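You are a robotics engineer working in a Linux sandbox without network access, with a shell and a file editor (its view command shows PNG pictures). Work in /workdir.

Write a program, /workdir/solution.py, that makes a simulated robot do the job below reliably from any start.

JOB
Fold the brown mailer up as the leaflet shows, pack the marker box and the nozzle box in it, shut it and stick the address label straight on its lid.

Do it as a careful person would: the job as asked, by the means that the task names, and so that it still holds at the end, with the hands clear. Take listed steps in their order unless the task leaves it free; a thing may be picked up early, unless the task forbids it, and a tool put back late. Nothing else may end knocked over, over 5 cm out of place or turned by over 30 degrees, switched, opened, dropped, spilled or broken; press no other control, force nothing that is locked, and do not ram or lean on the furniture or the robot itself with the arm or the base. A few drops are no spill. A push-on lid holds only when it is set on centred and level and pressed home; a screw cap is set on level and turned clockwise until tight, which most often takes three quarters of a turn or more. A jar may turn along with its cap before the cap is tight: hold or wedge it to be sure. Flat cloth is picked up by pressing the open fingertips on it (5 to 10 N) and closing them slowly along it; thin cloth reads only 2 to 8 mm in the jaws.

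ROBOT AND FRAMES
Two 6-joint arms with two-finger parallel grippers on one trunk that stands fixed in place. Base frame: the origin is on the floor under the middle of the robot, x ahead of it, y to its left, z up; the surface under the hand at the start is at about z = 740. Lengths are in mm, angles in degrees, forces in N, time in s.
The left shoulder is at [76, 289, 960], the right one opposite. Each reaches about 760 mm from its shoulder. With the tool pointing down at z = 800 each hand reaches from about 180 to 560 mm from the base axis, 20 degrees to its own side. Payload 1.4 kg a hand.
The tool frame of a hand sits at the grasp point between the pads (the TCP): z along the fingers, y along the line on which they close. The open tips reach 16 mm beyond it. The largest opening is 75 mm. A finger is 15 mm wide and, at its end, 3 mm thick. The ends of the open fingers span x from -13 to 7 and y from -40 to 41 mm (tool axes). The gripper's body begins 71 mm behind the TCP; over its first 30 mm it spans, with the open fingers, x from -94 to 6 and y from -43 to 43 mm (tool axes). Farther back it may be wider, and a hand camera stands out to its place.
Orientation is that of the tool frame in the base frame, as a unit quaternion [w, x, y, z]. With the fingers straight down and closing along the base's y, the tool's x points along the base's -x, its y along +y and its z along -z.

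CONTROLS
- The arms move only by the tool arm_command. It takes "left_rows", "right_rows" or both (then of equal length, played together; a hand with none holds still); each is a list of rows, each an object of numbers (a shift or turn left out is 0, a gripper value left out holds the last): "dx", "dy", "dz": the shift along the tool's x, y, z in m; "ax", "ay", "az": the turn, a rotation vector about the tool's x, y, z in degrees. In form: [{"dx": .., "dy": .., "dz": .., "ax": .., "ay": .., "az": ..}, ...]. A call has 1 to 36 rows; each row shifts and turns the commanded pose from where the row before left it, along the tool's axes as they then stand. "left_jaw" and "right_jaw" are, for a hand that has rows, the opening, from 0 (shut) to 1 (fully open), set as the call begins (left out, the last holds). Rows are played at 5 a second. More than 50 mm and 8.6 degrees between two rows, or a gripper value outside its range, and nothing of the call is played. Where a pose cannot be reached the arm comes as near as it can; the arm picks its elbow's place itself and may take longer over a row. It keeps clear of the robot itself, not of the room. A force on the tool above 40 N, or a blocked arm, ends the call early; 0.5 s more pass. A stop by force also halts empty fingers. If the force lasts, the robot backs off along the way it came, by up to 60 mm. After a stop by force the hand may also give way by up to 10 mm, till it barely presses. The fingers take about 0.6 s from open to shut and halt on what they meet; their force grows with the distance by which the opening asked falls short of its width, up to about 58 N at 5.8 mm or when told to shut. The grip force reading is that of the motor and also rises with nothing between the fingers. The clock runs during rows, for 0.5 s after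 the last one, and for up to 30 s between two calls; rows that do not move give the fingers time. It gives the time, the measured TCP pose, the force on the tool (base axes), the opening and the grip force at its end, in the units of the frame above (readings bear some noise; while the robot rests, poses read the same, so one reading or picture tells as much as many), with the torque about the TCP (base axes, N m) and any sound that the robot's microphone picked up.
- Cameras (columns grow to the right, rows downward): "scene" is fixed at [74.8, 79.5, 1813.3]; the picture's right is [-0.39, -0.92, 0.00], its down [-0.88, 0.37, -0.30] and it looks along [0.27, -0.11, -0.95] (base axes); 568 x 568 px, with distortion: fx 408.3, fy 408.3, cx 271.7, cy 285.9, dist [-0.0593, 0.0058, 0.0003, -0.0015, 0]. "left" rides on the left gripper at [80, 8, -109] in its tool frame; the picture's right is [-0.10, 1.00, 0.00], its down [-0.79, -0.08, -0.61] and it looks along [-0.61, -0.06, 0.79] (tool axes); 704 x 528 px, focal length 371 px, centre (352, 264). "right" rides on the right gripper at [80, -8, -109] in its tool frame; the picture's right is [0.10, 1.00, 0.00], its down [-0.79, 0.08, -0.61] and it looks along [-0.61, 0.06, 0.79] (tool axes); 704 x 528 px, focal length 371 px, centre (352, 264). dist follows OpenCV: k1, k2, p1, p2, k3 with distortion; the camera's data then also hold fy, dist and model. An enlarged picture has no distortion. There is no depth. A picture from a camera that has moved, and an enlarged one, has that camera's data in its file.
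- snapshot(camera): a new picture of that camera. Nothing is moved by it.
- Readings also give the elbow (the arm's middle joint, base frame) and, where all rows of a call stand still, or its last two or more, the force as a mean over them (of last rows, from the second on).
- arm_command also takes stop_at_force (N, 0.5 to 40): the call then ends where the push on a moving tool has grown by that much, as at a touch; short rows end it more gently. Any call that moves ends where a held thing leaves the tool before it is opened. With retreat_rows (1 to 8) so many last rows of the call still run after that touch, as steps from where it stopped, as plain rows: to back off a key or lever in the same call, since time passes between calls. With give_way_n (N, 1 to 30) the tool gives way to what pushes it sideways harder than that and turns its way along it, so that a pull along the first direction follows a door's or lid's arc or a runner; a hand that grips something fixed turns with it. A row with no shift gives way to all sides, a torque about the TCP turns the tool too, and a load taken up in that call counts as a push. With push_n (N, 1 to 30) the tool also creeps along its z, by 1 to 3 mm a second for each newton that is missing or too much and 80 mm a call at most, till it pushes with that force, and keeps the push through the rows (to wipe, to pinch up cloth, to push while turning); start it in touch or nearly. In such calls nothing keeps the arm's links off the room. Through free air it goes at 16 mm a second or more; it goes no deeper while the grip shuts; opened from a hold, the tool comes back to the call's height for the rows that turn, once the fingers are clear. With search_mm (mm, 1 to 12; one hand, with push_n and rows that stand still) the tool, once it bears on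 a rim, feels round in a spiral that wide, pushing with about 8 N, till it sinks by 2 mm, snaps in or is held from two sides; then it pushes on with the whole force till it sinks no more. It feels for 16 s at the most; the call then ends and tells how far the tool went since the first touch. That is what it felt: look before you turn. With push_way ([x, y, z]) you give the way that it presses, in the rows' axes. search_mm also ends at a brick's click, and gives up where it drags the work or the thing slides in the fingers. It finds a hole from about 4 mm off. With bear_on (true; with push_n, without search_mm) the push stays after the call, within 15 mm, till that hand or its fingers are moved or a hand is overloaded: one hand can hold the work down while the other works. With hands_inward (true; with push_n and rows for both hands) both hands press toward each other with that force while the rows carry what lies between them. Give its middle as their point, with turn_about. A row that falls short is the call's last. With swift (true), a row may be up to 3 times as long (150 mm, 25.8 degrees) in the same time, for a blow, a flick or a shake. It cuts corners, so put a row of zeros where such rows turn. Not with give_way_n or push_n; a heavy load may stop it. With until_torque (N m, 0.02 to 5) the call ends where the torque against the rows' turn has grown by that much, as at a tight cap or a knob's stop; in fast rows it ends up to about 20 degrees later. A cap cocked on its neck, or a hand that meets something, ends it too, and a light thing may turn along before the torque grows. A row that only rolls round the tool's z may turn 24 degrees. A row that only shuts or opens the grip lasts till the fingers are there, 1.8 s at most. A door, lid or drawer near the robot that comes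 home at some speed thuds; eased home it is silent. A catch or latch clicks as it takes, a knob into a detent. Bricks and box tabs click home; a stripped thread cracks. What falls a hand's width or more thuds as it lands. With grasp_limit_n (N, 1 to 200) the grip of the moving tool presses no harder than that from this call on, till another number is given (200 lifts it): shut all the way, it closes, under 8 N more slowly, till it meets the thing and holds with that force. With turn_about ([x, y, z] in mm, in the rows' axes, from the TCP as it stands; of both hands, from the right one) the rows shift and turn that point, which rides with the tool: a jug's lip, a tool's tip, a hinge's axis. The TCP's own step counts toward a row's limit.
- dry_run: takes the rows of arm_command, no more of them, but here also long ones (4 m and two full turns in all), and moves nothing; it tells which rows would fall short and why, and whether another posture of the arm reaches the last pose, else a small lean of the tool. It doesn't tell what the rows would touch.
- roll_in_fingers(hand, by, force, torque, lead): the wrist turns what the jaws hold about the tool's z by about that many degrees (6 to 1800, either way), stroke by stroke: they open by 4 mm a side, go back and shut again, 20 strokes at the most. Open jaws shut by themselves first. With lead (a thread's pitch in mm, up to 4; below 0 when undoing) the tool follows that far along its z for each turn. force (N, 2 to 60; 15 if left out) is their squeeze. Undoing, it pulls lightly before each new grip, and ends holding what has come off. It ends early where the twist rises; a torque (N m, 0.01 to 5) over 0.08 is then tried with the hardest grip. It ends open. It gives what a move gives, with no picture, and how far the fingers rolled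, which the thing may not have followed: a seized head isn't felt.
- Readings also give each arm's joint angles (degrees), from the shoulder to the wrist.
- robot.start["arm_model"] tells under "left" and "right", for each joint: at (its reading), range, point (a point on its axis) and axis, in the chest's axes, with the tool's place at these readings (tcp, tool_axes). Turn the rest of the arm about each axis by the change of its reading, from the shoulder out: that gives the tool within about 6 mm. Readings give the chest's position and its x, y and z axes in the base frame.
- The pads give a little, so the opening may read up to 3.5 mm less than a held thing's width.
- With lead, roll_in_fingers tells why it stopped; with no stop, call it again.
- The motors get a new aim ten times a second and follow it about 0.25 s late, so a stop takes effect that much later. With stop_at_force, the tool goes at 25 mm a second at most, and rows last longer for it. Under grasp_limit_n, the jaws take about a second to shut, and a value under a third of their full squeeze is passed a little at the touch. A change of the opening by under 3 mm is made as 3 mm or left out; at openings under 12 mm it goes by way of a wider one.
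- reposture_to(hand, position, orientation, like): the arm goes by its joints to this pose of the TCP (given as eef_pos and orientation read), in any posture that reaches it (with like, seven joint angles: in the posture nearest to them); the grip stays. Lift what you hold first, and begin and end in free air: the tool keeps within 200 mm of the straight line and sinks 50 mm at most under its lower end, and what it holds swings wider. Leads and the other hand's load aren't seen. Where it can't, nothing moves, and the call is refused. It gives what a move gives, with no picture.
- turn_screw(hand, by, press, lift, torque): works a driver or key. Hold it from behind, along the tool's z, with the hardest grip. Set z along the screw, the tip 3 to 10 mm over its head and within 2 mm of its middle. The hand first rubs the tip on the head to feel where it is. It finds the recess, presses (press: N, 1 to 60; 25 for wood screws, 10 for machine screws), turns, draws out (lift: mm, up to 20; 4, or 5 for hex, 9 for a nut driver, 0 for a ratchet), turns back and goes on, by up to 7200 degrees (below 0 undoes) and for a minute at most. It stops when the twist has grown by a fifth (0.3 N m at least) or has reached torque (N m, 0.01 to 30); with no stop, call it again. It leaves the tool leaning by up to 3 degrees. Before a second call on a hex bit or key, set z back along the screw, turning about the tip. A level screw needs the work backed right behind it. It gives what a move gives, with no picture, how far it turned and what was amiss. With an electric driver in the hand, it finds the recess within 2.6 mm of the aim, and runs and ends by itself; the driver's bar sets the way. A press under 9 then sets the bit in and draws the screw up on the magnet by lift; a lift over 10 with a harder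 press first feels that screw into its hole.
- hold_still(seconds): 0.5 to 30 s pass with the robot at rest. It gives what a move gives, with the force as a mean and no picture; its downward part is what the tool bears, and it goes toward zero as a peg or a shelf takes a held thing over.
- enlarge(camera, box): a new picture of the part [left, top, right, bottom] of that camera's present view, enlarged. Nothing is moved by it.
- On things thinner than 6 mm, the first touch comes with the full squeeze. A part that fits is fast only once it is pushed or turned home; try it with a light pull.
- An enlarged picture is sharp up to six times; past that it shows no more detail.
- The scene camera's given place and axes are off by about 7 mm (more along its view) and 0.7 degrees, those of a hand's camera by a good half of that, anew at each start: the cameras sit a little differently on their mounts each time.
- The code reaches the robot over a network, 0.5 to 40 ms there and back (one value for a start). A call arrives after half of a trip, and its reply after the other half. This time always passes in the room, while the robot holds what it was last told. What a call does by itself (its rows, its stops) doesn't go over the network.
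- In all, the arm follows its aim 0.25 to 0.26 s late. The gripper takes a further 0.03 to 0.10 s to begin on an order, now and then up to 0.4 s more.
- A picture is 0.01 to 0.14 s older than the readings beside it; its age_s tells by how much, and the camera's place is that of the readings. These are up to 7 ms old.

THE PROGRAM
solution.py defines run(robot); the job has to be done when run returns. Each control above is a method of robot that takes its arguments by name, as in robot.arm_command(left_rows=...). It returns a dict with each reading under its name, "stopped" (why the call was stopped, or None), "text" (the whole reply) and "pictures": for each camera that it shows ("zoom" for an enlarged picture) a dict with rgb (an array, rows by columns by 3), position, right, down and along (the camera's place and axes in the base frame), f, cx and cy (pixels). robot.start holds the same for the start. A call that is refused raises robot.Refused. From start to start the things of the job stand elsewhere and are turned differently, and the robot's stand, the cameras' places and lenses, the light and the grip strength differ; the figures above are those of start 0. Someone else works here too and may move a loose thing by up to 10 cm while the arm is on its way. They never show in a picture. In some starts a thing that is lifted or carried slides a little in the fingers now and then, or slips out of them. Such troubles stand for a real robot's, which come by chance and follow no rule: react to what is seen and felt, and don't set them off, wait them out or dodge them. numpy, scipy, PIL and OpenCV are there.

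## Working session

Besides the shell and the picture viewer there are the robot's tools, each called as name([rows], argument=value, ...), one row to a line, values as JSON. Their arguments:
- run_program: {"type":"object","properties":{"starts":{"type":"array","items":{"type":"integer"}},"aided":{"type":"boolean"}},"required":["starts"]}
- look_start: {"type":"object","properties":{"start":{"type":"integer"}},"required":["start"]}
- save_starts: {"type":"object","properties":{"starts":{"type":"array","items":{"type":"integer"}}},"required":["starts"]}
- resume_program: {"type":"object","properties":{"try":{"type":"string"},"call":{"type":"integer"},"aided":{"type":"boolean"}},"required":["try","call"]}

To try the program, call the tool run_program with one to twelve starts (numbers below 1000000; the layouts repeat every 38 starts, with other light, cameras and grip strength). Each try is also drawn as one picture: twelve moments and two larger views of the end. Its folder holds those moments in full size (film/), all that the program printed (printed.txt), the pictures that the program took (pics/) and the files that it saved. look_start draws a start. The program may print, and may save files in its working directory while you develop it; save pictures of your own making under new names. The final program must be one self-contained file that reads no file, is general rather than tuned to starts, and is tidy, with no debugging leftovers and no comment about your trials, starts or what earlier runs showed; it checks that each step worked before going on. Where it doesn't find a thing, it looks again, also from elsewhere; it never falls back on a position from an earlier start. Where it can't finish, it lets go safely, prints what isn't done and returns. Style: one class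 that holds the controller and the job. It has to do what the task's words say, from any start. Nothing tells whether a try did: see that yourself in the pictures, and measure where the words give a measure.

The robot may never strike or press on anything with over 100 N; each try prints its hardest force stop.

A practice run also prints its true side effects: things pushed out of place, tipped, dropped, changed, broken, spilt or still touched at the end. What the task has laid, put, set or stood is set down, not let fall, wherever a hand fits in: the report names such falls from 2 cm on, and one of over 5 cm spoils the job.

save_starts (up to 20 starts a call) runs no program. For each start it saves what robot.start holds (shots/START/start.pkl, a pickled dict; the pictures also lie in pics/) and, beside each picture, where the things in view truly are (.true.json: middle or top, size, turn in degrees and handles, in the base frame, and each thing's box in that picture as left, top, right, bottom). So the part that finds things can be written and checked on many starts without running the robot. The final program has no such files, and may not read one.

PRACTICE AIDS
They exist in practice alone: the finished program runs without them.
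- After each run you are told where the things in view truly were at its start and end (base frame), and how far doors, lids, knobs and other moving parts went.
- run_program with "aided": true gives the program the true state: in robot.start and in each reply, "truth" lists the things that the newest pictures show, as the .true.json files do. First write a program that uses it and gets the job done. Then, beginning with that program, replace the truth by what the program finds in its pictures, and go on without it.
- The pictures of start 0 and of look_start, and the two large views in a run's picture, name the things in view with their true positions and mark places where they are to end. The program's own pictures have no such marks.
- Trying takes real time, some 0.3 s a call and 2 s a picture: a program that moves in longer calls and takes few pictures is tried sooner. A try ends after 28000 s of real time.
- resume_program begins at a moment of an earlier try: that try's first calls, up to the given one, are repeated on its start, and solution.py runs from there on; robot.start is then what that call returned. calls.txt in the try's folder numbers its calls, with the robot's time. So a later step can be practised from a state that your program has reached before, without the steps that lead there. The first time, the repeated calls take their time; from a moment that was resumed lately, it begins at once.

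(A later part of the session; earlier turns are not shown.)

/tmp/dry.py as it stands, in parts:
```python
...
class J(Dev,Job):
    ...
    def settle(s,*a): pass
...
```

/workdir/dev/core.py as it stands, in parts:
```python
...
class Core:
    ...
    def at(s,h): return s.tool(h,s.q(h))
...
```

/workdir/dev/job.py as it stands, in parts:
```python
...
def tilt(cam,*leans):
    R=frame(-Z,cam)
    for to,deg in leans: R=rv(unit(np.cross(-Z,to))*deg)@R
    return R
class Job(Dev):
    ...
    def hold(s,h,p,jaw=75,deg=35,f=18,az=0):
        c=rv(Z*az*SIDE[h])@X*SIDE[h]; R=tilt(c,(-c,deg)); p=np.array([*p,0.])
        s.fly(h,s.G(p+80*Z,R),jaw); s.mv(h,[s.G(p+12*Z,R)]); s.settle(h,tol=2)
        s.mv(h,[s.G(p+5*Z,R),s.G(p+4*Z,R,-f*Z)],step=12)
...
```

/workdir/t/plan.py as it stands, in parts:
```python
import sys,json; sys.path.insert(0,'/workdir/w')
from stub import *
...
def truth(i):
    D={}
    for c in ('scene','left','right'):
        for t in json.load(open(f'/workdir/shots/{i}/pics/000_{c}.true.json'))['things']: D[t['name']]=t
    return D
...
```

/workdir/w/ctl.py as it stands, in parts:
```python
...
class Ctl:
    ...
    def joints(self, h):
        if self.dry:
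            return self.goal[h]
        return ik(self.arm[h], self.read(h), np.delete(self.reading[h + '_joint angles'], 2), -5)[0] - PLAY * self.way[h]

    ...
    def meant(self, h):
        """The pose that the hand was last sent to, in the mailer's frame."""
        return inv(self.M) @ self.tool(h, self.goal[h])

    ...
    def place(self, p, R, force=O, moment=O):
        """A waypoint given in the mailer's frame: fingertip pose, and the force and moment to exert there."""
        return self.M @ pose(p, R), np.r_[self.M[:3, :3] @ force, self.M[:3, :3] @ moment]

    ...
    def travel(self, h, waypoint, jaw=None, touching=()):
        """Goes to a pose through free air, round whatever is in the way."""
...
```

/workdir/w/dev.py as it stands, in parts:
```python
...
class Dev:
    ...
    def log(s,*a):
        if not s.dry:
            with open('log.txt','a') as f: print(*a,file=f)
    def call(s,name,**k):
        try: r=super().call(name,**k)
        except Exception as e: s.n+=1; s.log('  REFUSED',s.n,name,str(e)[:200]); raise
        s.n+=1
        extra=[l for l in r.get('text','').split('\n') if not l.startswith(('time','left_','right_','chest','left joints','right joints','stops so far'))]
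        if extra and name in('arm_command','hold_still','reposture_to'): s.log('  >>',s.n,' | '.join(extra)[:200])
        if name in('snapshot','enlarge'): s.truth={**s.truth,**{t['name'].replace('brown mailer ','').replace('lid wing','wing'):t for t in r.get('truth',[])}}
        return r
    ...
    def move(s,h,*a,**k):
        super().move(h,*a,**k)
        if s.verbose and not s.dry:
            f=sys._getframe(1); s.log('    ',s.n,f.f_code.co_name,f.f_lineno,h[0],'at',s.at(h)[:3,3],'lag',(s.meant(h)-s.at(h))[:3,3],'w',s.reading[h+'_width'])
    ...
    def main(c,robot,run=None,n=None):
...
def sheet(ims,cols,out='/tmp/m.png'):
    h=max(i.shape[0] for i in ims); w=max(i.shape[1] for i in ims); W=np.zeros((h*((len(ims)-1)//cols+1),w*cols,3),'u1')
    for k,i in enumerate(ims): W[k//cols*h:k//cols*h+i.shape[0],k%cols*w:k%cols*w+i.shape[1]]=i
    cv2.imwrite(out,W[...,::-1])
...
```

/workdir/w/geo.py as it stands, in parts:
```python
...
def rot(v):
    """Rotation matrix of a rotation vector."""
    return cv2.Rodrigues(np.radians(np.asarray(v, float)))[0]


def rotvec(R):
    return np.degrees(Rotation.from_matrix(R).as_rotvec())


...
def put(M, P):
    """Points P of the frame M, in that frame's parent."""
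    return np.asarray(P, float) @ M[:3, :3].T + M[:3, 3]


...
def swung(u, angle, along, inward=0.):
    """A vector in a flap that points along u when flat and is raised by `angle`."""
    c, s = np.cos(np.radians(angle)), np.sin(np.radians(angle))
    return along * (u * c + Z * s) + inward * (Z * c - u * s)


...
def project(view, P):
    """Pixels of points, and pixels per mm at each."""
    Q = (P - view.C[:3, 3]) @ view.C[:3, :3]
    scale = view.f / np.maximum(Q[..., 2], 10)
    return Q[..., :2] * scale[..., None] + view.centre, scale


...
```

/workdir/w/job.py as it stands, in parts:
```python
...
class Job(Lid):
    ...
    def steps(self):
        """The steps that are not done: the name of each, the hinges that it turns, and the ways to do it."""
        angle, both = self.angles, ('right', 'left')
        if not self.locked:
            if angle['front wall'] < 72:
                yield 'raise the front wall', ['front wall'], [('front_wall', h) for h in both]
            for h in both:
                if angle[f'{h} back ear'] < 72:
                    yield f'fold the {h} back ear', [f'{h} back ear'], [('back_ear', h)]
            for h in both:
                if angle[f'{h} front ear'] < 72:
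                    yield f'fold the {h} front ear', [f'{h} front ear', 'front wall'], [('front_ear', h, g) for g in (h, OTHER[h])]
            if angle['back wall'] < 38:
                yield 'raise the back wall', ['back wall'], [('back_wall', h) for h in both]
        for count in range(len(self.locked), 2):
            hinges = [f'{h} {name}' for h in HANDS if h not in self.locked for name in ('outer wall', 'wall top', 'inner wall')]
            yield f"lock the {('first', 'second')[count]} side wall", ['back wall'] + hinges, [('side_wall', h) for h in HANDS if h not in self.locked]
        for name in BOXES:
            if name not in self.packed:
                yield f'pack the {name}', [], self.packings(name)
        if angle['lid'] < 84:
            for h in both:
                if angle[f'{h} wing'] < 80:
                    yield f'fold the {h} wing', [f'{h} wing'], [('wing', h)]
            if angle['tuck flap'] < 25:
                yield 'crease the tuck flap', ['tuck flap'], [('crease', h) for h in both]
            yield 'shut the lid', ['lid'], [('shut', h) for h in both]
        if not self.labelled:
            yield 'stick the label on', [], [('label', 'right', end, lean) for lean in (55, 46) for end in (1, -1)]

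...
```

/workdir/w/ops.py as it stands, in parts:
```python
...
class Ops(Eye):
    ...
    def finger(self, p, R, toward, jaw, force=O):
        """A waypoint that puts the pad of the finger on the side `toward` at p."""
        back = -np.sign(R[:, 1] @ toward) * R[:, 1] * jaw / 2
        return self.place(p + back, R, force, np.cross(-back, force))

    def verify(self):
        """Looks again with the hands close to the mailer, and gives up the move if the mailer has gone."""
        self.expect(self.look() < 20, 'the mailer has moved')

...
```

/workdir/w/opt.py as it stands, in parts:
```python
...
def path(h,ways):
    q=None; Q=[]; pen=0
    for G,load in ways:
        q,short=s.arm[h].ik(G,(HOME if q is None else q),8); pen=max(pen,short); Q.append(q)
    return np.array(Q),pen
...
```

```bash
cd /workdir; grep -n "def peel" -A42 dev/job.py; grep -n "def peel" -A26 w_old/ops.py; grep -n "def drag" -A22 dev/*.py w_old/*.py | head -70
```

```text
31:    def peel(s,h,o,u,L,cam,P=8,Ft=3,side=0,top=50,deg=10,jaw=42,first=None,dbg=False):
32-        o=np.array([*o,0.]); e=o+u*L; O=np.zeros(3); dz=6*np.sin(np.radians(side))*Z
33-        Q=lambda p,f=O,a=0:s.G(p+dz,tilt(cam,(-cam,side),(-u,deg+max(0,a-12)*.55)),f,u,jaw)
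34-        s.fly(h,Q(e+u*8+Z*25),jaw)
35-        if first: first()
36-        s.mv(h,[Q(e+u*5+Z*6)],step=6); s.settle(h)
37-        s.mv(h,[Q(e+u*4-Z,-1.5*Z),Q(e+u*4-Z,-3*Z)],step=3); dbg and s.rep(h,'land',s.M)
38-        s.mv(h,[Q(e-Z,-4*u-3*Z)],step=5); dbg and s.rep(h,'slide',s.M)
39-        s.mv(h,[Q(e-Z,-P*u-3*Z)],step=5); s.rep(h,'pre',s.M)
40-        for A in ((0,2,4,7,10),(14,18,24),(30,top)):
41-            s.mv(h,[Q(arc(o,u,a,L)-Z,arc(O,u,a,-P*(1-max(0,a-20)/80),Ft*min(1,(a+2)/14)),a) for a in A],step=3)
42-            if dbg: s.rep(h,'up',s.M); s.see(upd=False)
43-        s.call('hold_still',seconds=4)
44-        s.mv(h,[Q(arc(o,u,top*.7,L),arc(O,u,top*.7,-4,1),top),Q(arc(o,u,top*.45,L),O,top),Q(arc(o,u,top*.45,L+15),O,top)],step=6); s.up(h,100); s.see('peeled',upd=False)
45-    def park(s,h):
46-        g=SIDE[h]
47-        if s.where(h)[2,3]<120: s.up(h,120)
48-        s.mv(h,[T([330,-g*370,890],tilt([-1,-g*.7,0]))],step=35,turn=8)
49-    def fly(s,h,G,jaw=None,z=110):
50-        W=s.where(h); B=np.linalg.inv(s.M)@G[0]; z=max(z,B[2,3]); A=W.copy(); A[2,3]=max(z,W[2,3]); C=B.copy(); C[2,3]=z
51-        s.mv(h,[s.M@A,s.M@C],jaw=None,step=35,turn=8); s.mv(h,[G],jaw=jaw)
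52-    def crack(s,h,o,u,L,cam,top=35,side=0,N=24,P=12):
53-        o=np.array([*o,1.4]); a0=71.5-L
54-        def Q(a,n=0,f=0,dz=-1,out=0):
55-            B=arc(o,u,a,L+out,-1.4); I=o-u*(a0+out/6)+1.4*Z; d=B-I
56-            R=tilt(cam,(-cam,side),(u,np.degrees(np.arctan2(d[2],d@u))))
57-            return s.W((B+I)/2+(dz+6*np.sin(np.radians(side)))*Z,R,[(I,-n*Z),(B,arc([0,0,0],u,a,0,f))])
58-        s.fly(h,Q(0,dz=25,out=3),75); s.mv(h,[Q(0,dz=5,out=3)],step=5); s.settle(h)
59-        s.mv(h,[Q(0,out=3),Q(0,3,-1,out=3),Q(0,N,-2,out=3)],step=8)
60-        s.mv(h,[Q(0,N,-2)],jaw=0,grasp_limit_n=P,hold=7); w0=s.r[h+'_width']; k=(L/65 if L<60 else 1)*.7
61-        s.mv(h,[Q(a,N,f*k) for a,f in ((0,0),(2,1),(4,1.5),(7,2.5),(10,3.5),(14,4.5),(18,5),(24,4.5),(top,4))],step=4,turn=1.2)
62-        s.call('hold_still',seconds=5); print('crack w',w0,s.r[h+'_width'],s.force(h)); s.see('top',upd=False)
63-        s.mv(h,[Q(top*.6,N,1),Q(top*.35,N)],turn=3); s.mv(h,[Q(top*.35,N)],jaw=75,grasp_limit_n=200,hold=2)
64-        s.mv(h,[Q(top*.35,out=5,dz=2),Q(top*.35,out=12,dz=30)]); s.see('cracked')
65-    def fold(s,h,o,u,L,cam,rest=12,side=0,first=None,F=3,deg=(20,30),top=145,deep=13):
66-        o=np.array([*o,1.4]); O=np.zeros(3); low=2.5+6*np.sin(np.radians(side))
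67-        Q=lambda p,f=O,a=0:s.G(p,tilt(cam,(-cam,side),(-u,np.interp(a,(30,90),deg))),f)
68-        def P(a):
69-            b=max(a,85-deg[0]); p=arc(o,u,a,L)+arc(O,u,b,-deep,-4); p[2]=max(p[2],low); return p
70-        s.fly(h,Q(P(rest)+u*28+30*Z),0); first and first(); s.mv(h,[Q(P(rest)+u*12)],step=8); s.settle(h,tol=1.5)
71-        s.mv(h,[Q(P(rest)),Q(P(rest),-3*u)]+[Q(P(a),arc(O,u,a,-np.interp(a,(20,60),(F,0)),F*.8),a) for a in np.arange(rest+4,max(60,rest+5),8)],step=5)
72-        for a in np.linspace(72,top,int((top-72)/15)+2):
73-            s.mv(h,[Q(P(a),arc(O,u,a,0,F),a)],step=6)
23:    def peel(self, h, name, along, length, camera, push=8, pull=3, side=0, top=45, lean=10, jaw=42, first=None):
24-        u = PANELS[name].out
25-        hinge = PANELS[name].hinge * [1, 1, 0] + along + (6 * np.sin(np.radians(side)) - 1) * Z
26-
27-        def way(a, inward=0, up=0, out=0, high=0, leaning=None):
28-            R = tilt(camera, (-camera, side), (-u, lean + max(0, (leaning or a) - 12) * .55))
29-            G = self.finger(hinge + swung(u, a, length + out) + high * Z, R, u, jaw)[0]
30-            return G, self.place(O, R, swung(u, a, -inward, up))[1]
31-
32-        self.travel(h, way(0, out=8, high=30), jaw)
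33-        first and first()
34-        self.move(h, [way(0, out=5, high=7)], 6)
35-        self.settle(h)
36-        self.move(h, [way(0, 0, -1.5, 4), way(0, 0, -3, 4)], 3)
37-        self.rep(h, 'landed'); self.see('', h, False)
38-        self.move(h, [way(0, 4, -3), way(0, push, -3)], 5)
39-        self.rep(h, 'pushed'); self.see('', h, False)
40-        self.move(h, [way(a, push * (1 - max(0, a - 20) / 80), pull * min(1, (a + 2) / 14))
41-                      for a in (0, 1, 2, 4, 7, 10, 14, 18, 24, 30, top)], 3)
42-        self.rep(h, 'peeled')
43-        self.wait(4)
44-        self.move(h, [way(top * .7, 4, 1, leaning=top), way(top * .45, leaning=top), way(top * .45, out=15, leaning=top),
45-                      way(top * .45, out=15, high=35, leaning=top)], 8)
46-
47-    def fold(self, h, name, along, length, camera, side=0, force=3, lean=(20, 30), top=145, first=None):
48-        u, rest = PANELS[name].out, self.angles.get(name, 15)
49-        hinge = PANELS[name].hinge + along
dev/job.py:27:    def drag(s,h,M):
dev/job.py-28-        g=SIDE[h]; R=tilt(g*X,(-g*X,15))
dev/job.py-29-        s.hold(h,(0,0),75,15,8); s.M=M
dev/job.py-30-        s.mv(h,[s.G(4*Z,R,-8*Z)],step=8,turn=3); s.rep(h,'drag',M); s.up(h,80)
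dev/job.py-31-    def peel(s,h,o,u,L,cam,P=8,Ft=3,side=0,top=50,deg=10,jaw=42,first=None,dbg=False):
dev/job.py-32-        o=np.array([*o,0.]); e=o+u*L; O=np.zeros(3); dz=6*np.sin(np.radians(side))*Z
dev/job.py-33-        Q=lambda p,f=O,a=0:s.G(p+dz,tilt(cam,(-cam,side),(-u,deg+max(0,a-12)*.55)),f,u,jaw)
dev/job.py-34-        s.fly(h,Q(e+u*8+Z*25),jaw)
dev/job.py-35-        if first: first()
dev/job.py-36-        s.mv(h,[Q(e+u*5+Z*6)],step=6); s.settle(h)
dev/job.py-37-        s.mv(h,[Q(e+u*4-Z,-1.5*Z),Q(e+u*4-Z,-3*Z)],step=3); dbg and s.rep(h,'land',s.M)
dev/job.py-38-        s.mv(h,[Q(e-Z,-4*u-3*Z)],step=5); dbg and s.rep(h,'slide',s.M)
dev/job.py-39-        s.mv(h,[Q(e-Z,-P*u-3*Z)],step=5); s.rep(h,'pre',s.M)
dev/job.py-40-        for A in ((0,2,4,7,10),(14,18,24),(30,top)):
dev/job.py-41-            s.mv(h,[Q(arc(o,u,a,L)-Z,arc(O,u,a,-P*(1-max(0,a-20)/80),Ft*min(1,(a+2)/14)),a) for a in A],step=3)
dev/job.py-42-            if dbg: s.rep(h,'up',s.M); s.see(upd=False)
dev/job.py-43-        s.call('hold_still',seconds=4)
dev/job.py-44-        s.mv(h,[Q(arc(o,u,top*.7,L),arc(O,u,top*.7,-4,1),top),Q(arc(o,u,top*.45,L),O,top),Q(arc(o,u,top*.45,L+15),O,top)],step=6); s.up(h,100); s.see('peeled',upd=False)
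dev/job.py-45-    def park(s,h):
dev/job.py-46-        g=SIDE[h]
dev/job.py-47-        if s.where(h)[2,3]<120: s.up(h,120)
dev/job.py-48-        s.mv(h,[T([330,-g*370,890],tilt([-1,-g*.7,0]))],step=35,turn=8)
dev/job.py-49-    def fly(s,h,G,jaw=None,z=110):
```

```bash
cd /workdir; ls runs/061_start0/pics | head -50 | tr '\n' ' '; sed -n 68,80p runs/061_start0/calls.txt | cut -c1-250; cat dev/core.py | head -120
```

```text
000_left.json 000_left.png 000_right.json 000_right.png 000_scene.json 000_scene.png 004_zoom.json 004_zoom.png 005_left.json 005_left.png 006_right.json 006_right.png 007_zoom.json 007_zoom.png 010_left.json 010_left.png 012_left.json 012_left.png 015_left.json 015_left.png 017_left.json 017_left.png 020_left.json 020_left.png 022_left.json 022_left.png 025_left.json 025_left.png 027_left.json 027_left.png 029_left.json 029_left.png 033_right.json 033_right.png 036_right.json 036_right.png 038_right.json 038_right.png 041_right.json 041_right.png 043_right.json 043_right.png 046_right.json 046_right.png 048_right.json 048_right.png 051_right.json 051_right.png 053_right.json 053_right.png 68 120.0 s snapshot
69 120.0 s snapshot
70 121.5 s arm_command
71 122.2 s arm_command
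72 123.0 s arm_command
73 123.7 s arm_command
74 124.4 s arm_command
75 126.1 s arm_command
76 128.3 s arm_command
77 134.6 s arm_command
78 139.2 s hold_still
79 142.1 s arm_command
80 144.4 s arm_command
from vis import *
HANDS=('left','right'); SIDE={'left':-1,'right':1}
STIFF=np.array([80,80,80,10,10,10.])
DEAD=np.array([.24,.75,.55,.38,.38,.36])
def between(a,b,t): return T(a[:3,3]+(b[:3,3]-a[:3,3])*t,a[:3,:3]@rv(t*vr(a[:3,:3].T@b[:3,:3])))
def gap(a,b): return np.linalg.norm(a[:3,3]-b[:3,3]),np.linalg.norm(vr(a[:3,:3].T@b[:3,:3]))
class Core:
    def __init__(s,robot):
        s.robot=robot; s.r=robot.start; s.n=0; s.snaps={}
        s.arm={h:Arm(s.r['arm_model'][h]) for h in HANDS}
        s.off={h:np.zeros(6) for h in HANDS}; s.fix={h:np.zeros(3) for h in HANDS}; s.way={h:np.zeros(6) for h in HANDS}
        s.load={};s.aim={};s.qa={};s.qg={};s.goal={}; s.tip=np.array([0,0,16.])
        for h in HANDS: s.anchor(h)
    def save(s):
        d={k:v for k,v in s.__dict__.items() if k not in('robot','r')}
        os.makedirs('st',exist_ok=True); pickle.dump(d,open(f'st/{s.n}.pkl','wb'))
    @classmethod
    def resume(c,robot,run,n):
        s=c.__new__(c); s.__dict__=pickle.load(open(f'/workdir/runs/{run}/st/{n}.pkl','rb')); s.robot=robot; s.r=robot.start; s.load={h:np.r_[f,0,0,0][:6] for h,f in s.load.items()}; return s
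    def mark(s,tag):
        s.call('hold_still',seconds=.5); s.save(); print('== MARK',tag,s.n)
    def call(s,name,**k):
        r=getattr(s.robot,name)(**k); s.n+=1
        if 'left_eef_pos' in r: s.r=r
        return r
    def read(s,h): return T(s.r[h+'_eef_pos'],quat(s.r[h+'_orientation']))
    def q(s,h): return s.arm[h].ik(s.read(h),joints(s.r,h),-5)[0]
    def tool(s,h,q):
        M=s.arm[h].fk(q+s.off[h])@T(s.tip); M[:3,3]+=s.fix[h]; return M
    def at(s,h): return s.tool(h,s.q(h))
    def solve(s,h,G,q=None):
        G=G@T(-s.tip); G[:3,3]-=s.fix[h]
        q,e=s.arm[h].ik(G,(s.qg[h] if q is None else q)+s.off[h],4); return q-s.off[h],e
    def anchor(s,h):
        s.aim[h]=s.read(h); s.qa[h]=s.q(h); s.qg[h]=s.qa[h].copy(); s.way[h]=np.zeros(6); s.load[h]=np.zeros(6)
    def line(s,h,goals,step,turn):
        a=s.tool(h,s.qg[h]); q=s.qg[h]; fa=s.load[h]; out=[]
        for g in goals:
            g,f=g if isinstance(g,tuple) else (g,np.zeros(6)); f=np.r_[f,0,0,0][:6]
            d,w=gap(a,g); n=max(1,int(np.ceil(max(d/step,w/turn,np.linalg.norm((f-fa)*[1,1,1,.01,.01,.01])/(step/5))-.01)))
            for i in range(1,n+1):
                q,e=s.solve(h,between(a,g,i/n),q); out.append((q,fa+(f-fa)*i/n))
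            if e>6: raise RuntimeError(f'UNREACH {h} {g[:3,3]} {e:.0f} {q}')
            a=g; fa=f
        return out
    def swing(s,h,G):
        q,e=s.solve(h,G)
        if e>1: q,e=s.solve(h,G,np.array([0,30,90,40,90,0.]))
        if e>6: raise RuntimeError(f'UNREACH {h} {G[:3,3]} {e:.0f} {q}')
        n=max(1,int(abs(q-s.qg[h]).max()/5)+1); return [(s.qg[h]+(q-s.qg[h])*i/n,np.zeros(6)) for i in range(1,n+1)]
    def bend(s,h,q,f):
        M,P,A=s.arm[h].fk(q,True)
        return np.degrees((np.cross(A,ap(M,s.tip)-P)@f[:3]+A@f[3:])/1000/STIFF)
    def go(s,step=20,turn=6,free=False,hold=0,**k):
        Q={}
        for h in HANDS:
            if h in k:
                g=k.pop(h); g=g if isinstance(g,list) else [g]
                Q[h]=s.swing(h,g[0]) if free else s.line(h,g,step,turn)
        C={}
        for h in Q:
            C[h]=[]; last=s.qg[h]+s.bend(h,s.qg[h],s.load[h])
            for q,f in Q[h]:
                n=q+s.bend(h,q,f); s.way[h]=np.clip(s.way[h]+(n-last)/.1,-1,1); last=n
                s.qg[h]=q; s.load[h]=f; C[h].append(n+DEAD*s.way[h])
            C[h]+=[C[h][-1]]*hold
        return s.play(C,**k)
    def play(s,C,**k):
        P={}
        for h in C:
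            P[h]=[]; a=s.aim[h]
            for q in C[h]:
                g=s.arm[h].fk(q); d,w=gap(a,g); n=int(max(d/45,w/8))+1
                P[h]+=[between(a,g,i/n) for i in range(1,n+1)]; a=g
            s.qa[h]=C[h][-1]
        n=max(len(p) for p in P.values())
        for h in P: P[h]+=[P[h][-1]]*(n-len(P[h]))
        for i in range(0,n,36):
            a=dict(k)
            for h in P:
                a[h+'_rows']=[]
                for g in P[h][i:i+36]:
                    D=np.linalg.inv(s.aim[h])@g; s.aim[h]=g
                    a[h+'_rows'].append(dict(zip(('dx','dy','dz','ax','ay','az'),map(float,[*D[:3,3]/1000,*vr(D[:3,:3])]))))
            r=s.call('arm_command',**a)
            extra=[l for l in r['text'].split('\n') if not l.startswith(('time','left_','right_','chest','left joints','right joints','stops so far'))]
            if extra: print('  >>',s.n,' | '.join(extra)[:400])
            if getattr(s,'verbose',0): [s.rep(h,'w%.1f'%s.r[h+'_width'],s.M) for h in P]
            if 'out of reach' in r['text']: raise RuntimeError('short')
            if r['stopped']:
                for h in HANDS: s.anchor(h)
                if not k.get('stop_at_force'): raise RuntimeError('stopped')
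                break
        return r
    def jaw(s,h,mm,**k):
        return s.play({h:[s.qa[h]]*3},**{h+'_jaw':float(mm/75)},**k)
    def settle(s,*hs,tol=.8,n=4):
        for it in range(n):
            C={}
            for h in hs:
                q=s.q(h); e=s.qg[h]-q
                if gap(s.tool(h,q),s.tool(h,s.qg[h]))[0]<tol: continue
                lead=s.qa[h]-q; big=abs(e)>.04
                same=lead*np.sign(e)>.7*DEAD
                C[h]=[np.where(big,np.where(same,s.qa[h]+e,s.qg[h]+.8*DEAD*np.sign(e)),s.qa[h])]
                s.way[h]=np.where(big,np.sign(e),s.way[h])
            if not C: break
            s.play(C)
    def snap(s,h):
        r=s.call('snapshot',camera=h); s.truth={t['name'].replace('brown mailer ',''):t for t in r.get('truth',[])}; return r['pictures'][h]
    def rep(s,h,tag='',M=np.eye(4)):
        m=s.at(h); c=s.tool(h,s.qg[h]); R=M[:3,:3].T
        print(s.n,tag,h[0],'tip',ap(np.linalg.inv(M),m[:3,3]),'err',R@(m[:3,3]-c[:3,3]),'F',R@np.array(s.r[h+'_contact_force']),'lag',s.qa[h]-s.q(h))
def arc(o,u,ang,r,d=0):
    """point at radius r, angle ang about hinge o (u = flat outward dir), d = offset along the inner normal"""
    a=np.radians(ang); u=np.array(u,float); z=np.array([0,0,1.])
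    return np.array(o,float)+r*(u*np.cos(a)+z*np.sin(a))+d*(z*np.cos(a)-u*np.sin(a))
def lean(x,to=(0,0,0),deg=0):
    """tool down, camera side toward x, fingers leaning deg toward 'to'"""
    R=frame([0,0,-1],x)
```

```bash
cd /workdir
cat > solution.py <<'E'
import os; os.environ['OPENBLAS_NUM_THREADS']='1'
import sys; sys.path.insert(0,'/workdir/w')
from job import *
from dev import *
cv2.setNumThreads(1)
class J(Dev,Job):
    def zoom(s,h,p,tag,half=35):
        l=SimpleNamespace(**vars(s.lens[h])); l.C=s.eye(l,s.joints(h)); u=project(l,put(s.M,p))[0]
        u=np.clip(u,half,np.array([704,528])-half)
        im=s.call('enlarge',camera=h,box=[*map(float,u-half),*map(float,u+half)])['pictures']['zoom']['rgb']
        im=cv2.resize(im,(280,280),interpolation=cv2.INTER_AREA); a=s.truth.get('front wall',{}).get('now')
        cv2.putText(im,f'{s.n} {tag} {a}',(3,14),0,.5,(255,255,0),1); s.ims.append(im); return a
    def work(s):
        s.ims=[]; h='left'; u=-Y; cam=-X; g='right'
        def way(a,inward=0,up=0,out=0,high=0):
            R=tilt(cam,(-u,lean)); hinge=-56.4*Y+40*cam-Z
            return s.finger(hinge+swung(u,a,64.8+out)+high*Z,R,u,jaw)[0],s.place(O,R,swung(u,a,-inward,up))[1]
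        def rep(tag,pic=True):
            G=s.at(h); p=G[:3,3]+np.sign(G[:3,1]@u)*G[:3,1]*s.reading[h+'_width']/2
            a=s.zoom(h,p,tag) if pic else ''
            s.log('   ',s.n,tag,'pad',p,'turn',rotvec(G[:3,:3]@s.meant(h)[:3,:3].T),'F',s.M[:3,:3].T@s.reading[h+'_contact_force'],a)
        lean,jaw=10,42
        s.travel(h,way(0,out=8,high=30),jaw); s.hold(g,25*cam+30*Y,30,40,25,35); s.verify()
        for lean,push,down,jaw in((10,8,3,42),(0,8,3,42),(22,8,3,42),(10,8,6,42),(10,4,3,42)):
            s.log('lean',lean,'push',push,'down',down)
            s.move(h,[way(0,out=8,high=20),way(0,out=5,high=7)],6); s.settle(h)
            s.move(h,[way(0,0,-1.5,4),way(0,0,-down,4)],3); rep('land')
            s.move(h,[way(0,4,-down),way(0,push,-down)],5); rep('push')
            s.move(h,[way(0,push,0)],3); rep('zero')
            s.move(h,[way(a,push,3*min(1,(a+2)/14)) for a in(0,1,2,3)],3); rep('3')
            s.move(h,[way(a,push,3*min(1,(a+2)/14)) for a in(5,7,10)],3); rep('10')
            s.move(h,[way(10,0,0),way(10,out=12,high=10)],8)
            sheet(s.ims,5,'zoom.png')
def run(robot): J.main(robot,'061_start0',55)
E
```

```text
(no output)
```

resume_program(try="061_start0", call=55, aided=true)

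```text
start 0: the program ran to its end; ended at 186 s after 79 calls; force stops 0; side effects: parcel is still touched; picture: runs/062_start0/film.png
truly, at the start (base frame, mm): brown mailer middle [382.0, -150.0, 741.0], turned -122.0 degrees; marker box middle [382.0, 368.0, 758.0], turned -46.0 degrees; brown mailer inside top [386.0, -152.0, 743.0], turned -122.0 degrees; nozzle box middle [440.0, 308.0, 758.0], turned -46.0 degrees; address label middle [463.0, -479.0, 815.0], turned -68.0 degrees; brown mailer right outer wall middle [316.0, -257.0, 741.0], turned to -0.0 degrees (shut 90.0, open 0.0); brown mailer front wall middle [307.0, -103.0, 741.0], turned to 0.0 degrees (shut 90.0, open 0.0); brown mailer left front ear middle [368.0, -6.0, 741.0], turned to -0.0 degrees (shut 90.0, open 0.0); brown mailer right front ear middle [247.0, -202.0, 741.0], turned to -0.0 degrees (shut 90.0, open 0.0); brown mailer back wall middle [458.0, -196.0, 741.0], turned to -0.0 degrees (shut 90.0, open 0.0); brown mailer right wall top middle [298.0, -288.0, 741.0], turned to 0.0 degrees (shut 90.0, open 0.0); brown mailer right back ear middle [397.0, -294.0, 741.0], turned to 0.0 degrees (shut 90.0, open 0.0); brown mailer right inner wall middle [279.0, -318.0, 741.0], turned to 0.0 degrees (shut 90.0, open 0.0); brown mailer left outer wall middle [448.0, -42.0, 741.0], turned to -0.0 degrees (shut 90.0, open 0.0); brown mailer left wall top middle [467.0, -12.0, 741.0], turned to 0.0 degrees (shut 90.0, open 0.0); brown mailer left inner wall middle [485.0, 18.0, 741.0], turned to 0.0 degrees (shut 90.0, open 0.0)
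truly, at the end (base frame, mm): brown mailer middle [383.0, -150.0, 741.0], turned -122.0 degrees; marker box middle [382.0, 368.0, 758.0], turned -46.0 degrees; brown mailer inside top [387.0, -152.0, 743.0], turned -122.0 degrees; nozzle box middle [440.0, 308.0, 758.0], turned -46.0 degrees; address label middle [463.0, -479.0, 815.0], turned -68.0 degrees; brown mailer back wall middle [459.0, -197.0, 741.0], turned to 0.0 degrees (shut 90.0, open 0.0); brown mailer front wall middle [308.0, -103.0, 742.0], turned to 0.2 degrees (shut 90.0, open 0.0); brown mailer left front ear middle [369.0, -6.0, 742.0], turned to 0.0 degrees (shut 90.0, open 0.0); brown mailer left back ear middle [518.0, -98.0, 742.0], turned to 0.0 degrees (shut 90.0, open 0.0); brown mailer left outer wall middle [449.0, -43.0, 742.0], turned to 0.0 degrees (shut 90.0, open 0.0); brown mailer right back ear middle [397.0, -294.0, 742.0], turned to 0.0 degrees (shut 90.0, open 0.0); brown mailer lid middle [533.0, -243.0, 742.0], turned to -0.0 degrees (shut 90.0, open 0.0); brown mailer right outer wall middle [317.0, -257.0, 742.0], turned to 0.0 degrees (shut 90.0, open 0.0); brown mailer left wall top middle [468.0, -12.0, 742.0], turned to -0.0 degrees (shut 90.0, open 0.0); brown mailer right front ear middle [248.0, -202.0, 742.0], turned to -0.0 degrees (shut 90.0, open 0.0); brown mailer left lid wing middle [589.0, -152.0, 742.0], turned to 0.0 degrees (shut 90.0, open 0.0)
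truly, parts that move: brown mailer right outer wall turns from 90 (shut) to 0 (open) degrees: -0 at the start, -0 to -0 on the way, 0 at the end; brown mailer front wall turns from 90 (shut) to 0 (open) degrees: 0 at the start, 0 to 8.7 on the way, 0.2 at the end; brown mailer left front ear turns from 90 (shut) to 0 (open) degrees: -0 at the start, -0 to -0 on the way, 0 at the end; brown mailer right front ear turns from 90 (shut) to 0 (open) degrees: -0 at the start, -0 to -0 on the way, -0 at the end; brown mailer back wall turns from 90 (shut) to 0 (open) degrees: -0 at the start, -0 to -0 on the way, 0 at the end; brown mailer right wall top turns from 90 (shut) to 0 (open) degrees: 0 at the start, 0 to 0 on the way, 0 at the end; brown mailer right back ear turns from 90 (shut) to 0 (open) degrees: 0 at the start, 0 to 0 on the way, 0 at the end; brown mailer right inner wall turns from 90 (shut) to 0 (open) degrees: 0 at the start, 0 to 0 on the way, 0 at the end
```

```bash
cd /workdir; cat runs/062_start0/log.txt | cut -c1-150
```

```text
  look 60 hold slr moved 0 M(393,-142,-120) err (-0,0,-0.0) 0.84/240  0.3s
  look 67 work slr moved 0 M(393,-141,-120) err (-0,0,-0.0) 0.71/199  0.3s
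lean 10 push 8 down 3
    71 land pad [ -39.7 -128.8   -3.2] turn [-0.7 -0.2 -0. ] F [1.6 1.  4.4] -0.0
    73 push pad [ -38.4 -117.4   -1.4] turn [ 1.  -0.5 -0. ] F [-0.9 -9.3 -1.1] 0.6
    75 zero pad [ -38.7 -117.    -1. ] turn [ 1.  -0.4 -0. ] F [ -2.6 -11.   -1. ] 0.9
    77 3 pad [ -38.8 -116.5    1.5] turn [ 1.  -0.4 -0. ] F [ 0.6 -7.  -2.5] 2.5
    79 10 pad [ -38.7 -115.7    8.4] turn [ 0.9 -0.3 -0. ] F [ 0.7 -7.1 -2.3] 8.7
lean 0 push 8 down 3
    84 land pad [ -39.6 -127.8   -0.8] turn [-0.5 -0.1 -0.1] F [0.8 0.  5.9] -0.0
    86 push pad [-32.  -60.8   8.3] turn [12.4 -2.5 -0.6] F [ 0.4 -0.6 -1.1] -0.0
    88 zero pad [-33.  -60.3  10.6] turn [12.4 -2.1 -0.6] F [ 0.5  0.4 -2. ] -0.0
    90 3 pad [-34.2 -62.1  13.7] turn [12.  -1.9 -0.6] F [ 1.1 -0.9 -1.8] -0.0
    92 10 pad [-36.1 -65.1  19.9] turn [11.4 -1.5 -0.6] F [-0.7 -1.2 -2.3] -0.0
lean 22 push 8 down 3
    97 land pad [ -40.9 -130.5   -3.1] turn [-1.2 -0.  -0.1] F [ 1.1 -0.3  6.8] -0.0
    99 push pad [ -39.7 -117.2   -1.1] turn [ 0.9 -0.5  0.1] F [ 0.8 -6.7 -0.8] 0.2
    101 zero pad [ -39.5 -116.6   -0.4] turn [ 1.  -0.4  0.1] F [-0.  -7.7 -2.2] 0.4
    103 3 pad [ -39.9 -116.6    2.5] turn [ 0.9 -0.4  0.1] F [ 0.3 -7.  -1.5] 2.8
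    105 10 pad [-30.1 -69.1  38.2] turn [10.7 -2.5  1. ] F [ 1.3  1.2 -2.1] -0.0
lean 10 push 8 down 6
    109 land pad [ -39.3 -129.9   -4.1] turn [-0.8 -0.1 -0. ] F [1.1 0.5 7.5] -0.0
    111 push pad [ -38.7 -117.1   -2.2] turn [ 0.9 -0.7  0. ] F [-0.8 -7.2  1.1] -0.0
    113 zero pad [ -38.8 -116.4   -0.8] turn [ 1.  -0.7  0.2] F [-1.2 -9.  -1.2] 0.7
    115 3 pad [ -39.1 -116.1   -0.1] turn [ 1.  -0.6  0.1] F [-0.9 -7.  -2. ] 1.1
    117 10 pad [ -38.8 -115.     7.5] turn [ 1.  -0.4  0.1] F [-1.  -7.2 -3.2] 7.7
lean 10 push 4 down 3
    125 land pad [ -39.4 -129.4   -3.6] turn [-0.7 -0.2 -0.2] F [ 1.8 -0.1  6.2] 0.1
    127 push pad [ -38.6 -118.3   -2.9] turn [ 0.6 -0.4 -0.2] F [ 0.1 -4.8  2.5] -0.0
    129 zero pad [ -38.8 -117.4   -1.8] turn [ 0.7 -0.4 -0.2] F [-0.6 -5.9 -1.5] 0.2
    131 3 pad [ -38.7 -117.1    0.7] turn [ 0.7 -0.4 -0.2] F [-1.2 -4.2 -2.4] 2.2
    133 10 pad [-33.2 -83.7  26.2] turn [ 7.2 -1.3 -0.2] F [ 1.9  3.  -2.1] 0.2
```

View /workdir/runs/062_start0/zoom.png

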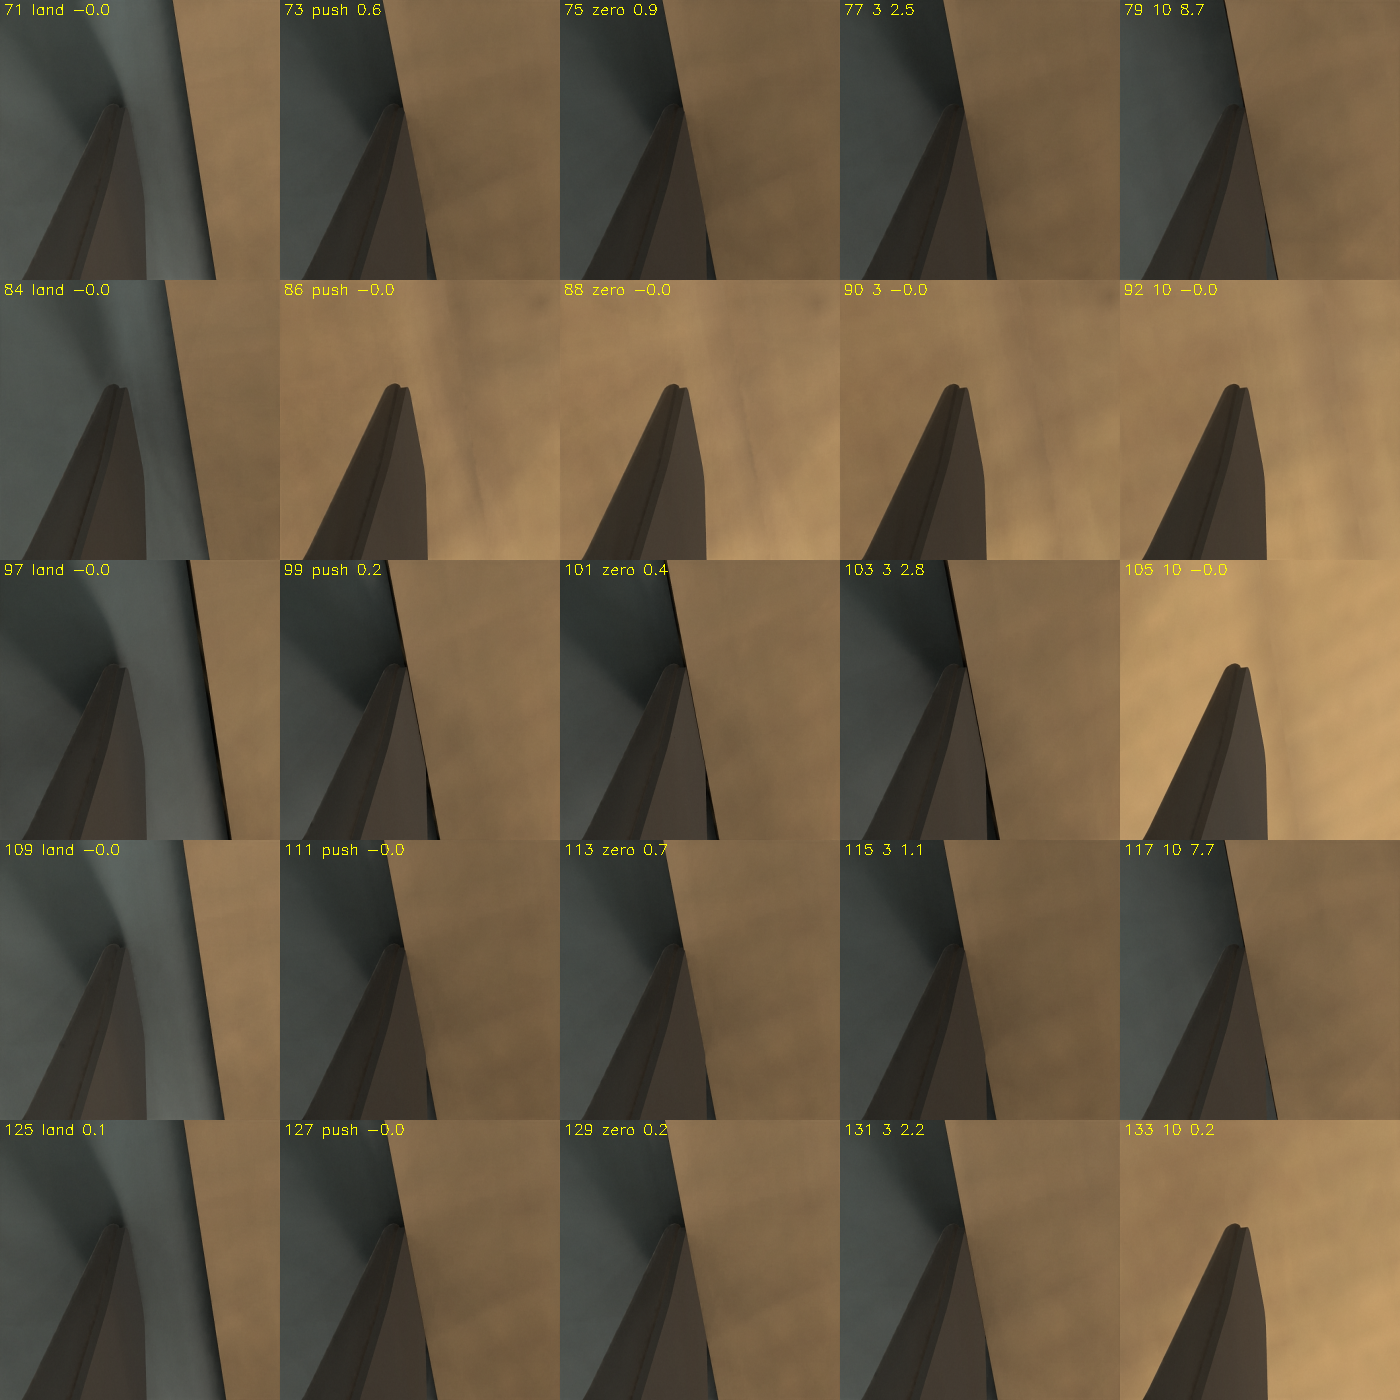

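```bash
cd /workdir; cat > solution.py <<'E'
import os; os.environ['OPENBLAS_NUM_THREADS']='1'
import sys; sys.path.insert(0,'/workdir/w')
from job import *
from dev import *
cv2.setNumThreads(1)
class J(Dev,Job):
    def work(s):
        h='left'; u=-Y; cam=-X; g='right'
        def way(a,inward=0,up=0,out=0,high=0):
            R=rot(Z*yaw)@tilt(cam,(-cam,side),(-u,lean+grow*a)); hinge=-56.4*Y+40*cam+(6*np.sin(np.radians(abs(side)))-2.5)*Z
            return s.finger(hinge+swung(u,a,64.8+out)+high*Z,R,u,jaw)[0],s.place(O,R,swung(u,a,-inward,up))[1]
        def pad():
            G=s.at(h); return G[:3,3]+np.sign(G[:3,1]@u)*G[:3,1]*s.reading[h+'_width']/2
        lean,jaw,side,yaw,grow=10,42,0,0,0
        s.travel(h,way(0,out=8,high=30),jaw); s.hold(g,25*cam+30*Y,30,40,25,35); s.verify()
        for lean,push,side,yaw,grow in((10,4,0,0,0),(5,4,0,0,0),(16,4,0,0,0),(24,4,0,0,0),(35,4,0,0,0),(45,4,0,0,0),(10,4,8,0,0),(10,4,-8,0,0),(10,4,0,10,0),(10,4,0,-10,0),(10,4,0,0,-1),(10,4,0,0,2),(10,2.5,0,0,0),(10,6,0,0,0)):
            jaw=42 if lean<20 else 26
            s.move(h,[way(0,out=8,high=20),way(0,out=3,high=7)],10); s.settle(h)
            s.move(h,[way(0,0,-1.5,2),way(0,0,-3,2)],3); p0=pad()
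            s.move(h,[way(0,push/2,-3),way(0,push,-3)],4); p1=pad(); zs=[]
            s.move(h,[way(0,push,0)],3)
            for a in range(1,16):
                s.move(h,[way(a,push,.27*a)],3); p=pad()
                if p[1]>p1[1]+8: break
                zs.append(p[2]-p1[2])
            s.log(s.n,'lean',lean,'push',push,'side',side,'yaw',yaw,'grow',grow,'land',p0[1:],'edge',p1[1:],'z',np.array(zs))
            s.move(h,[way(a,0,0),way(a,out=12,high=10)],10)
def run(robot): J.main(robot,'061_start0',55)
E
```

```text
(no output)
```

resume_program(try="061_start0", call=55, aided=true)

```text
start 0: the program ran to its end; ended at 188 s after 78 calls; force stops 0; side effects: parcel is still touched; picture: runs/063_start0/film.png
truly, at the start (base frame, mm): brown mailer middle [382.0, -150.0, 741.0], turned -122.0 degrees; marker box middle [382.0, 368.0, 758.0], turned -46.0 degrees; brown mailer inside top [386.0, -152.0, 743.0], turned -122.0 degrees; nozzle box middle [440.0, 308.0, 758.0], turned -46.0 degrees; address label middle [463.0, -479.0, 815.0], turned -68.0 degrees; brown mailer right outer wall middle [316.0, -257.0, 741.0], turned to -0.0 degrees (shut 90.0, open 0.0); brown mailer front wall middle [307.0, -103.0, 741.0], turned to 0.0 degrees (shut 90.0, open 0.0); brown mailer left front ear middle [368.0, -6.0, 741.0], turned to -0.0 degrees (shut 90.0, open 0.0); brown mailer right front ear middle [247.0, -202.0, 741.0], turned to -0.0 degrees (shut 90.0, open 0.0); brown mailer back wall middle [458.0, -196.0, 741.0], turned to -0.0 degrees (shut 90.0, open 0.0); brown mailer right wall top middle [298.0, -288.0, 741.0], turned to 0.0 degrees (shut 90.0, open 0.0); brown mailer right back ear middle [397.0, -294.0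, 741.0], turned to 0.0 degrees (shut 90.0, open 0.0); brown mailer right inner wall middle [279.0, -318.0, 741.0], turned to 0.0 degrees (shut 90.0, open 0.0); brown mailer left outer wall middle [448.0, -42.0, 741.0], turned to -0.0 degrees (shut 90.0, open 0.0); brown mailer left wall top middle [467.0, -12.0, 741.0], turned to 0.0 degrees (shut 90.0, open 0.0); brown mailer left inner wall middle [485.0, 18.0, 741.0], turned to 0.0 degrees (shut 90.0, open 0.0)
truly, at the end (base frame, mm): brown mailer middle [383.0, -150.0, 741.0], turned -122.0 degrees; marker box middle [382.0, 368.0, 758.0], turned -46.0 degrees; brown mailer inside top [386.0, -152.0, 743.0], turned -122.0 degrees; nozzle box middle [440.0, 308.0, 758.0], turned -46.0 degrees; address label middle [463.0, -479.0, 815.0], turned -68.0 degrees; brown mailer back wall middle [459.0, -197.0, 741.0], turned to 0.0 degrees (shut 90.0, open 0.0); brown mailer front wall middle [307.0, -103.0, 742.0], turned to -0.0 degrees (shut 90.0, open 0.0); brown mailer left front ear middle [369.0, -6.0, 741.0], turned to 0.0 degrees (shut 90.0, open 0.0); brown mailer left back ear middle [518.0, -98.0, 742.0], turned to 0.0 degrees (shut 90.0, open 0.0); brown mailer left outer wall middle [449.0, -42.0, 742.0], turned to 0.0 degrees (shut 90.0, open 0.0); brown mailer right back ear middle [397.0, -294.0, 742.0], turned to 0.0 degrees (shut 90.0, open 0.0); brown mailer lid middle [533.0, -242.0, 742.0], turned to -0.0 degrees (shut 90.0, open 0.0); brown mailer right outer wall middle [317.0, -257.0, 742.0], turned to 0.0 degrees (shut 90.0, open 0.0); brown mailer left wall top middle [468.0, -12.0, 742.0], turned to -0.0 degrees (shut 90.0, open 0.0); brown mailer right front ear middle [248.0, -202.0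, 742.0], turned to -0.0 degrees (shut 90.0, open 0.0); brown mailer left lid wing middle [589.0, -152.0, 742.0], turned to 0.0 degrees (shut 90.0, open 0.0)
truly, parts that move: brown mailer right outer wall turns from 90 (shut) to 0 (open) degrees: -0 at the start, -0 to -0 on the way, 0 at the end; brown mailer front wall turns from 90 (shut) to 0 (open) degrees: 0 at the start, 0 to 8.1 on the way, -0 at the end; brown mailer left front ear turns from 90 (shut) to 0 (open) degrees: -0 at the start, -0 to -0 on the way, 0 at the end; brown mailer right front ear turns from 90 (shut) to 0 (open) degrees: -0 at the start, -0 to -0 on the way, -0 at the end; brown mailer back wall turns from 90 (shut) to 0 (open) degrees: -0 at the start, -0 to -0 on the way, 0 at the end; brown mailer right wall top turns from 90 (shut) to 0 (open) degrees: 0 at the start, 0 to 0 on the way, 0 at the end; brown mailer right back ear turns from 90 (shut) to 0 (open) degrees: 0 at the start, 0 to 0 on the way, 0 at the end; brown mailer right inner wall turns from 90 (shut) to 0 (open) degrees: 0 at the start, 0 to 0 on the way, 0 at the end
```

```bash
cd /workdir; cat runs/063_start0/log.txt | cut -c1-220
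```

```text
  look 60 hold slr moved 0 M(393,-142,-120) err (-0,0,-0.0) 0.84/244  0.3s
  look 67 work slr moved 0 M(393,-141,-120) err (-0,0,-0.0) 0.72/202  0.3s
83 lean 10 push 4 side 0 yaw 0 grow 0 land [-126.5   -3.6] edge [-119.    -2.5] z [0.8 1.1 2.6 3.6 4.7 6.3 7.5 7.5 9.5 9.5]
103 lean 5 push 4 side 0 yaw 0 grow 0 land [-125.8   -3.8] edge [-118.4   -2.9] z [ 0.8  1.5  2.6  3.8  4.7  5.7  7.9  9.1  9.1 10.6]
114 lean 16 push 4 side 0 yaw 0 grow 0 land [-129.    -3.3] edge [-118.5   -1.2] z [0.6]
121 lean 24 push 4 side 0 yaw 0 grow 0 land [-134.5   -3. ] edge [-110.6    4.7] z []
128 lean 35 push 4 side 0 yaw 0 grow 0 land [-132.3   -2.5] edge [-115.5    4.2] z []
  >> 133 left hand out of reach, approached as far as the arm can: row 1 (row 1: the arm would meet the robot's body; short by 5.0 mm and 1.0 degrees)
Traceback (most recent call last):
  File "/workdir/w/dev.py", line 105, in main
    s.work()
    ~~~~~~^^
  File "solution.py", line 18, in work
    s.move(h,[way(0,out=8,high=20),way(0,out=3,high=7)],10); s.settle(h)
                                                             ~~~~~~~~^^^
  File "/workdir/w/ctl.py", line 250, in settle
    self.play(h, [np.where(moving, np.where(taut, self.sent[h] + error, self.goal[h] + .8 * DEAD * np.sign(error)), self.sent[h])])
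    ~~~~~~~~~^^^^^^^^^^^^^^^^^^^^^^^^^^^^^^^^^^^^^^^^^^^^^^^^^^^^^^^^^^^^^^^^^^^^^^^^^^^^^^^^^^^^^^^^^^^^^^^^^^^^^^^^^^^^^^^^^^^^^^
  File "/workdir/w/ctl.py", line 183, in play
    raise RuntimeError(f"the {h} arm was stopped: {stopped or 'out of reach'}")
RuntimeError: the left arm was stopped: out of reach
```

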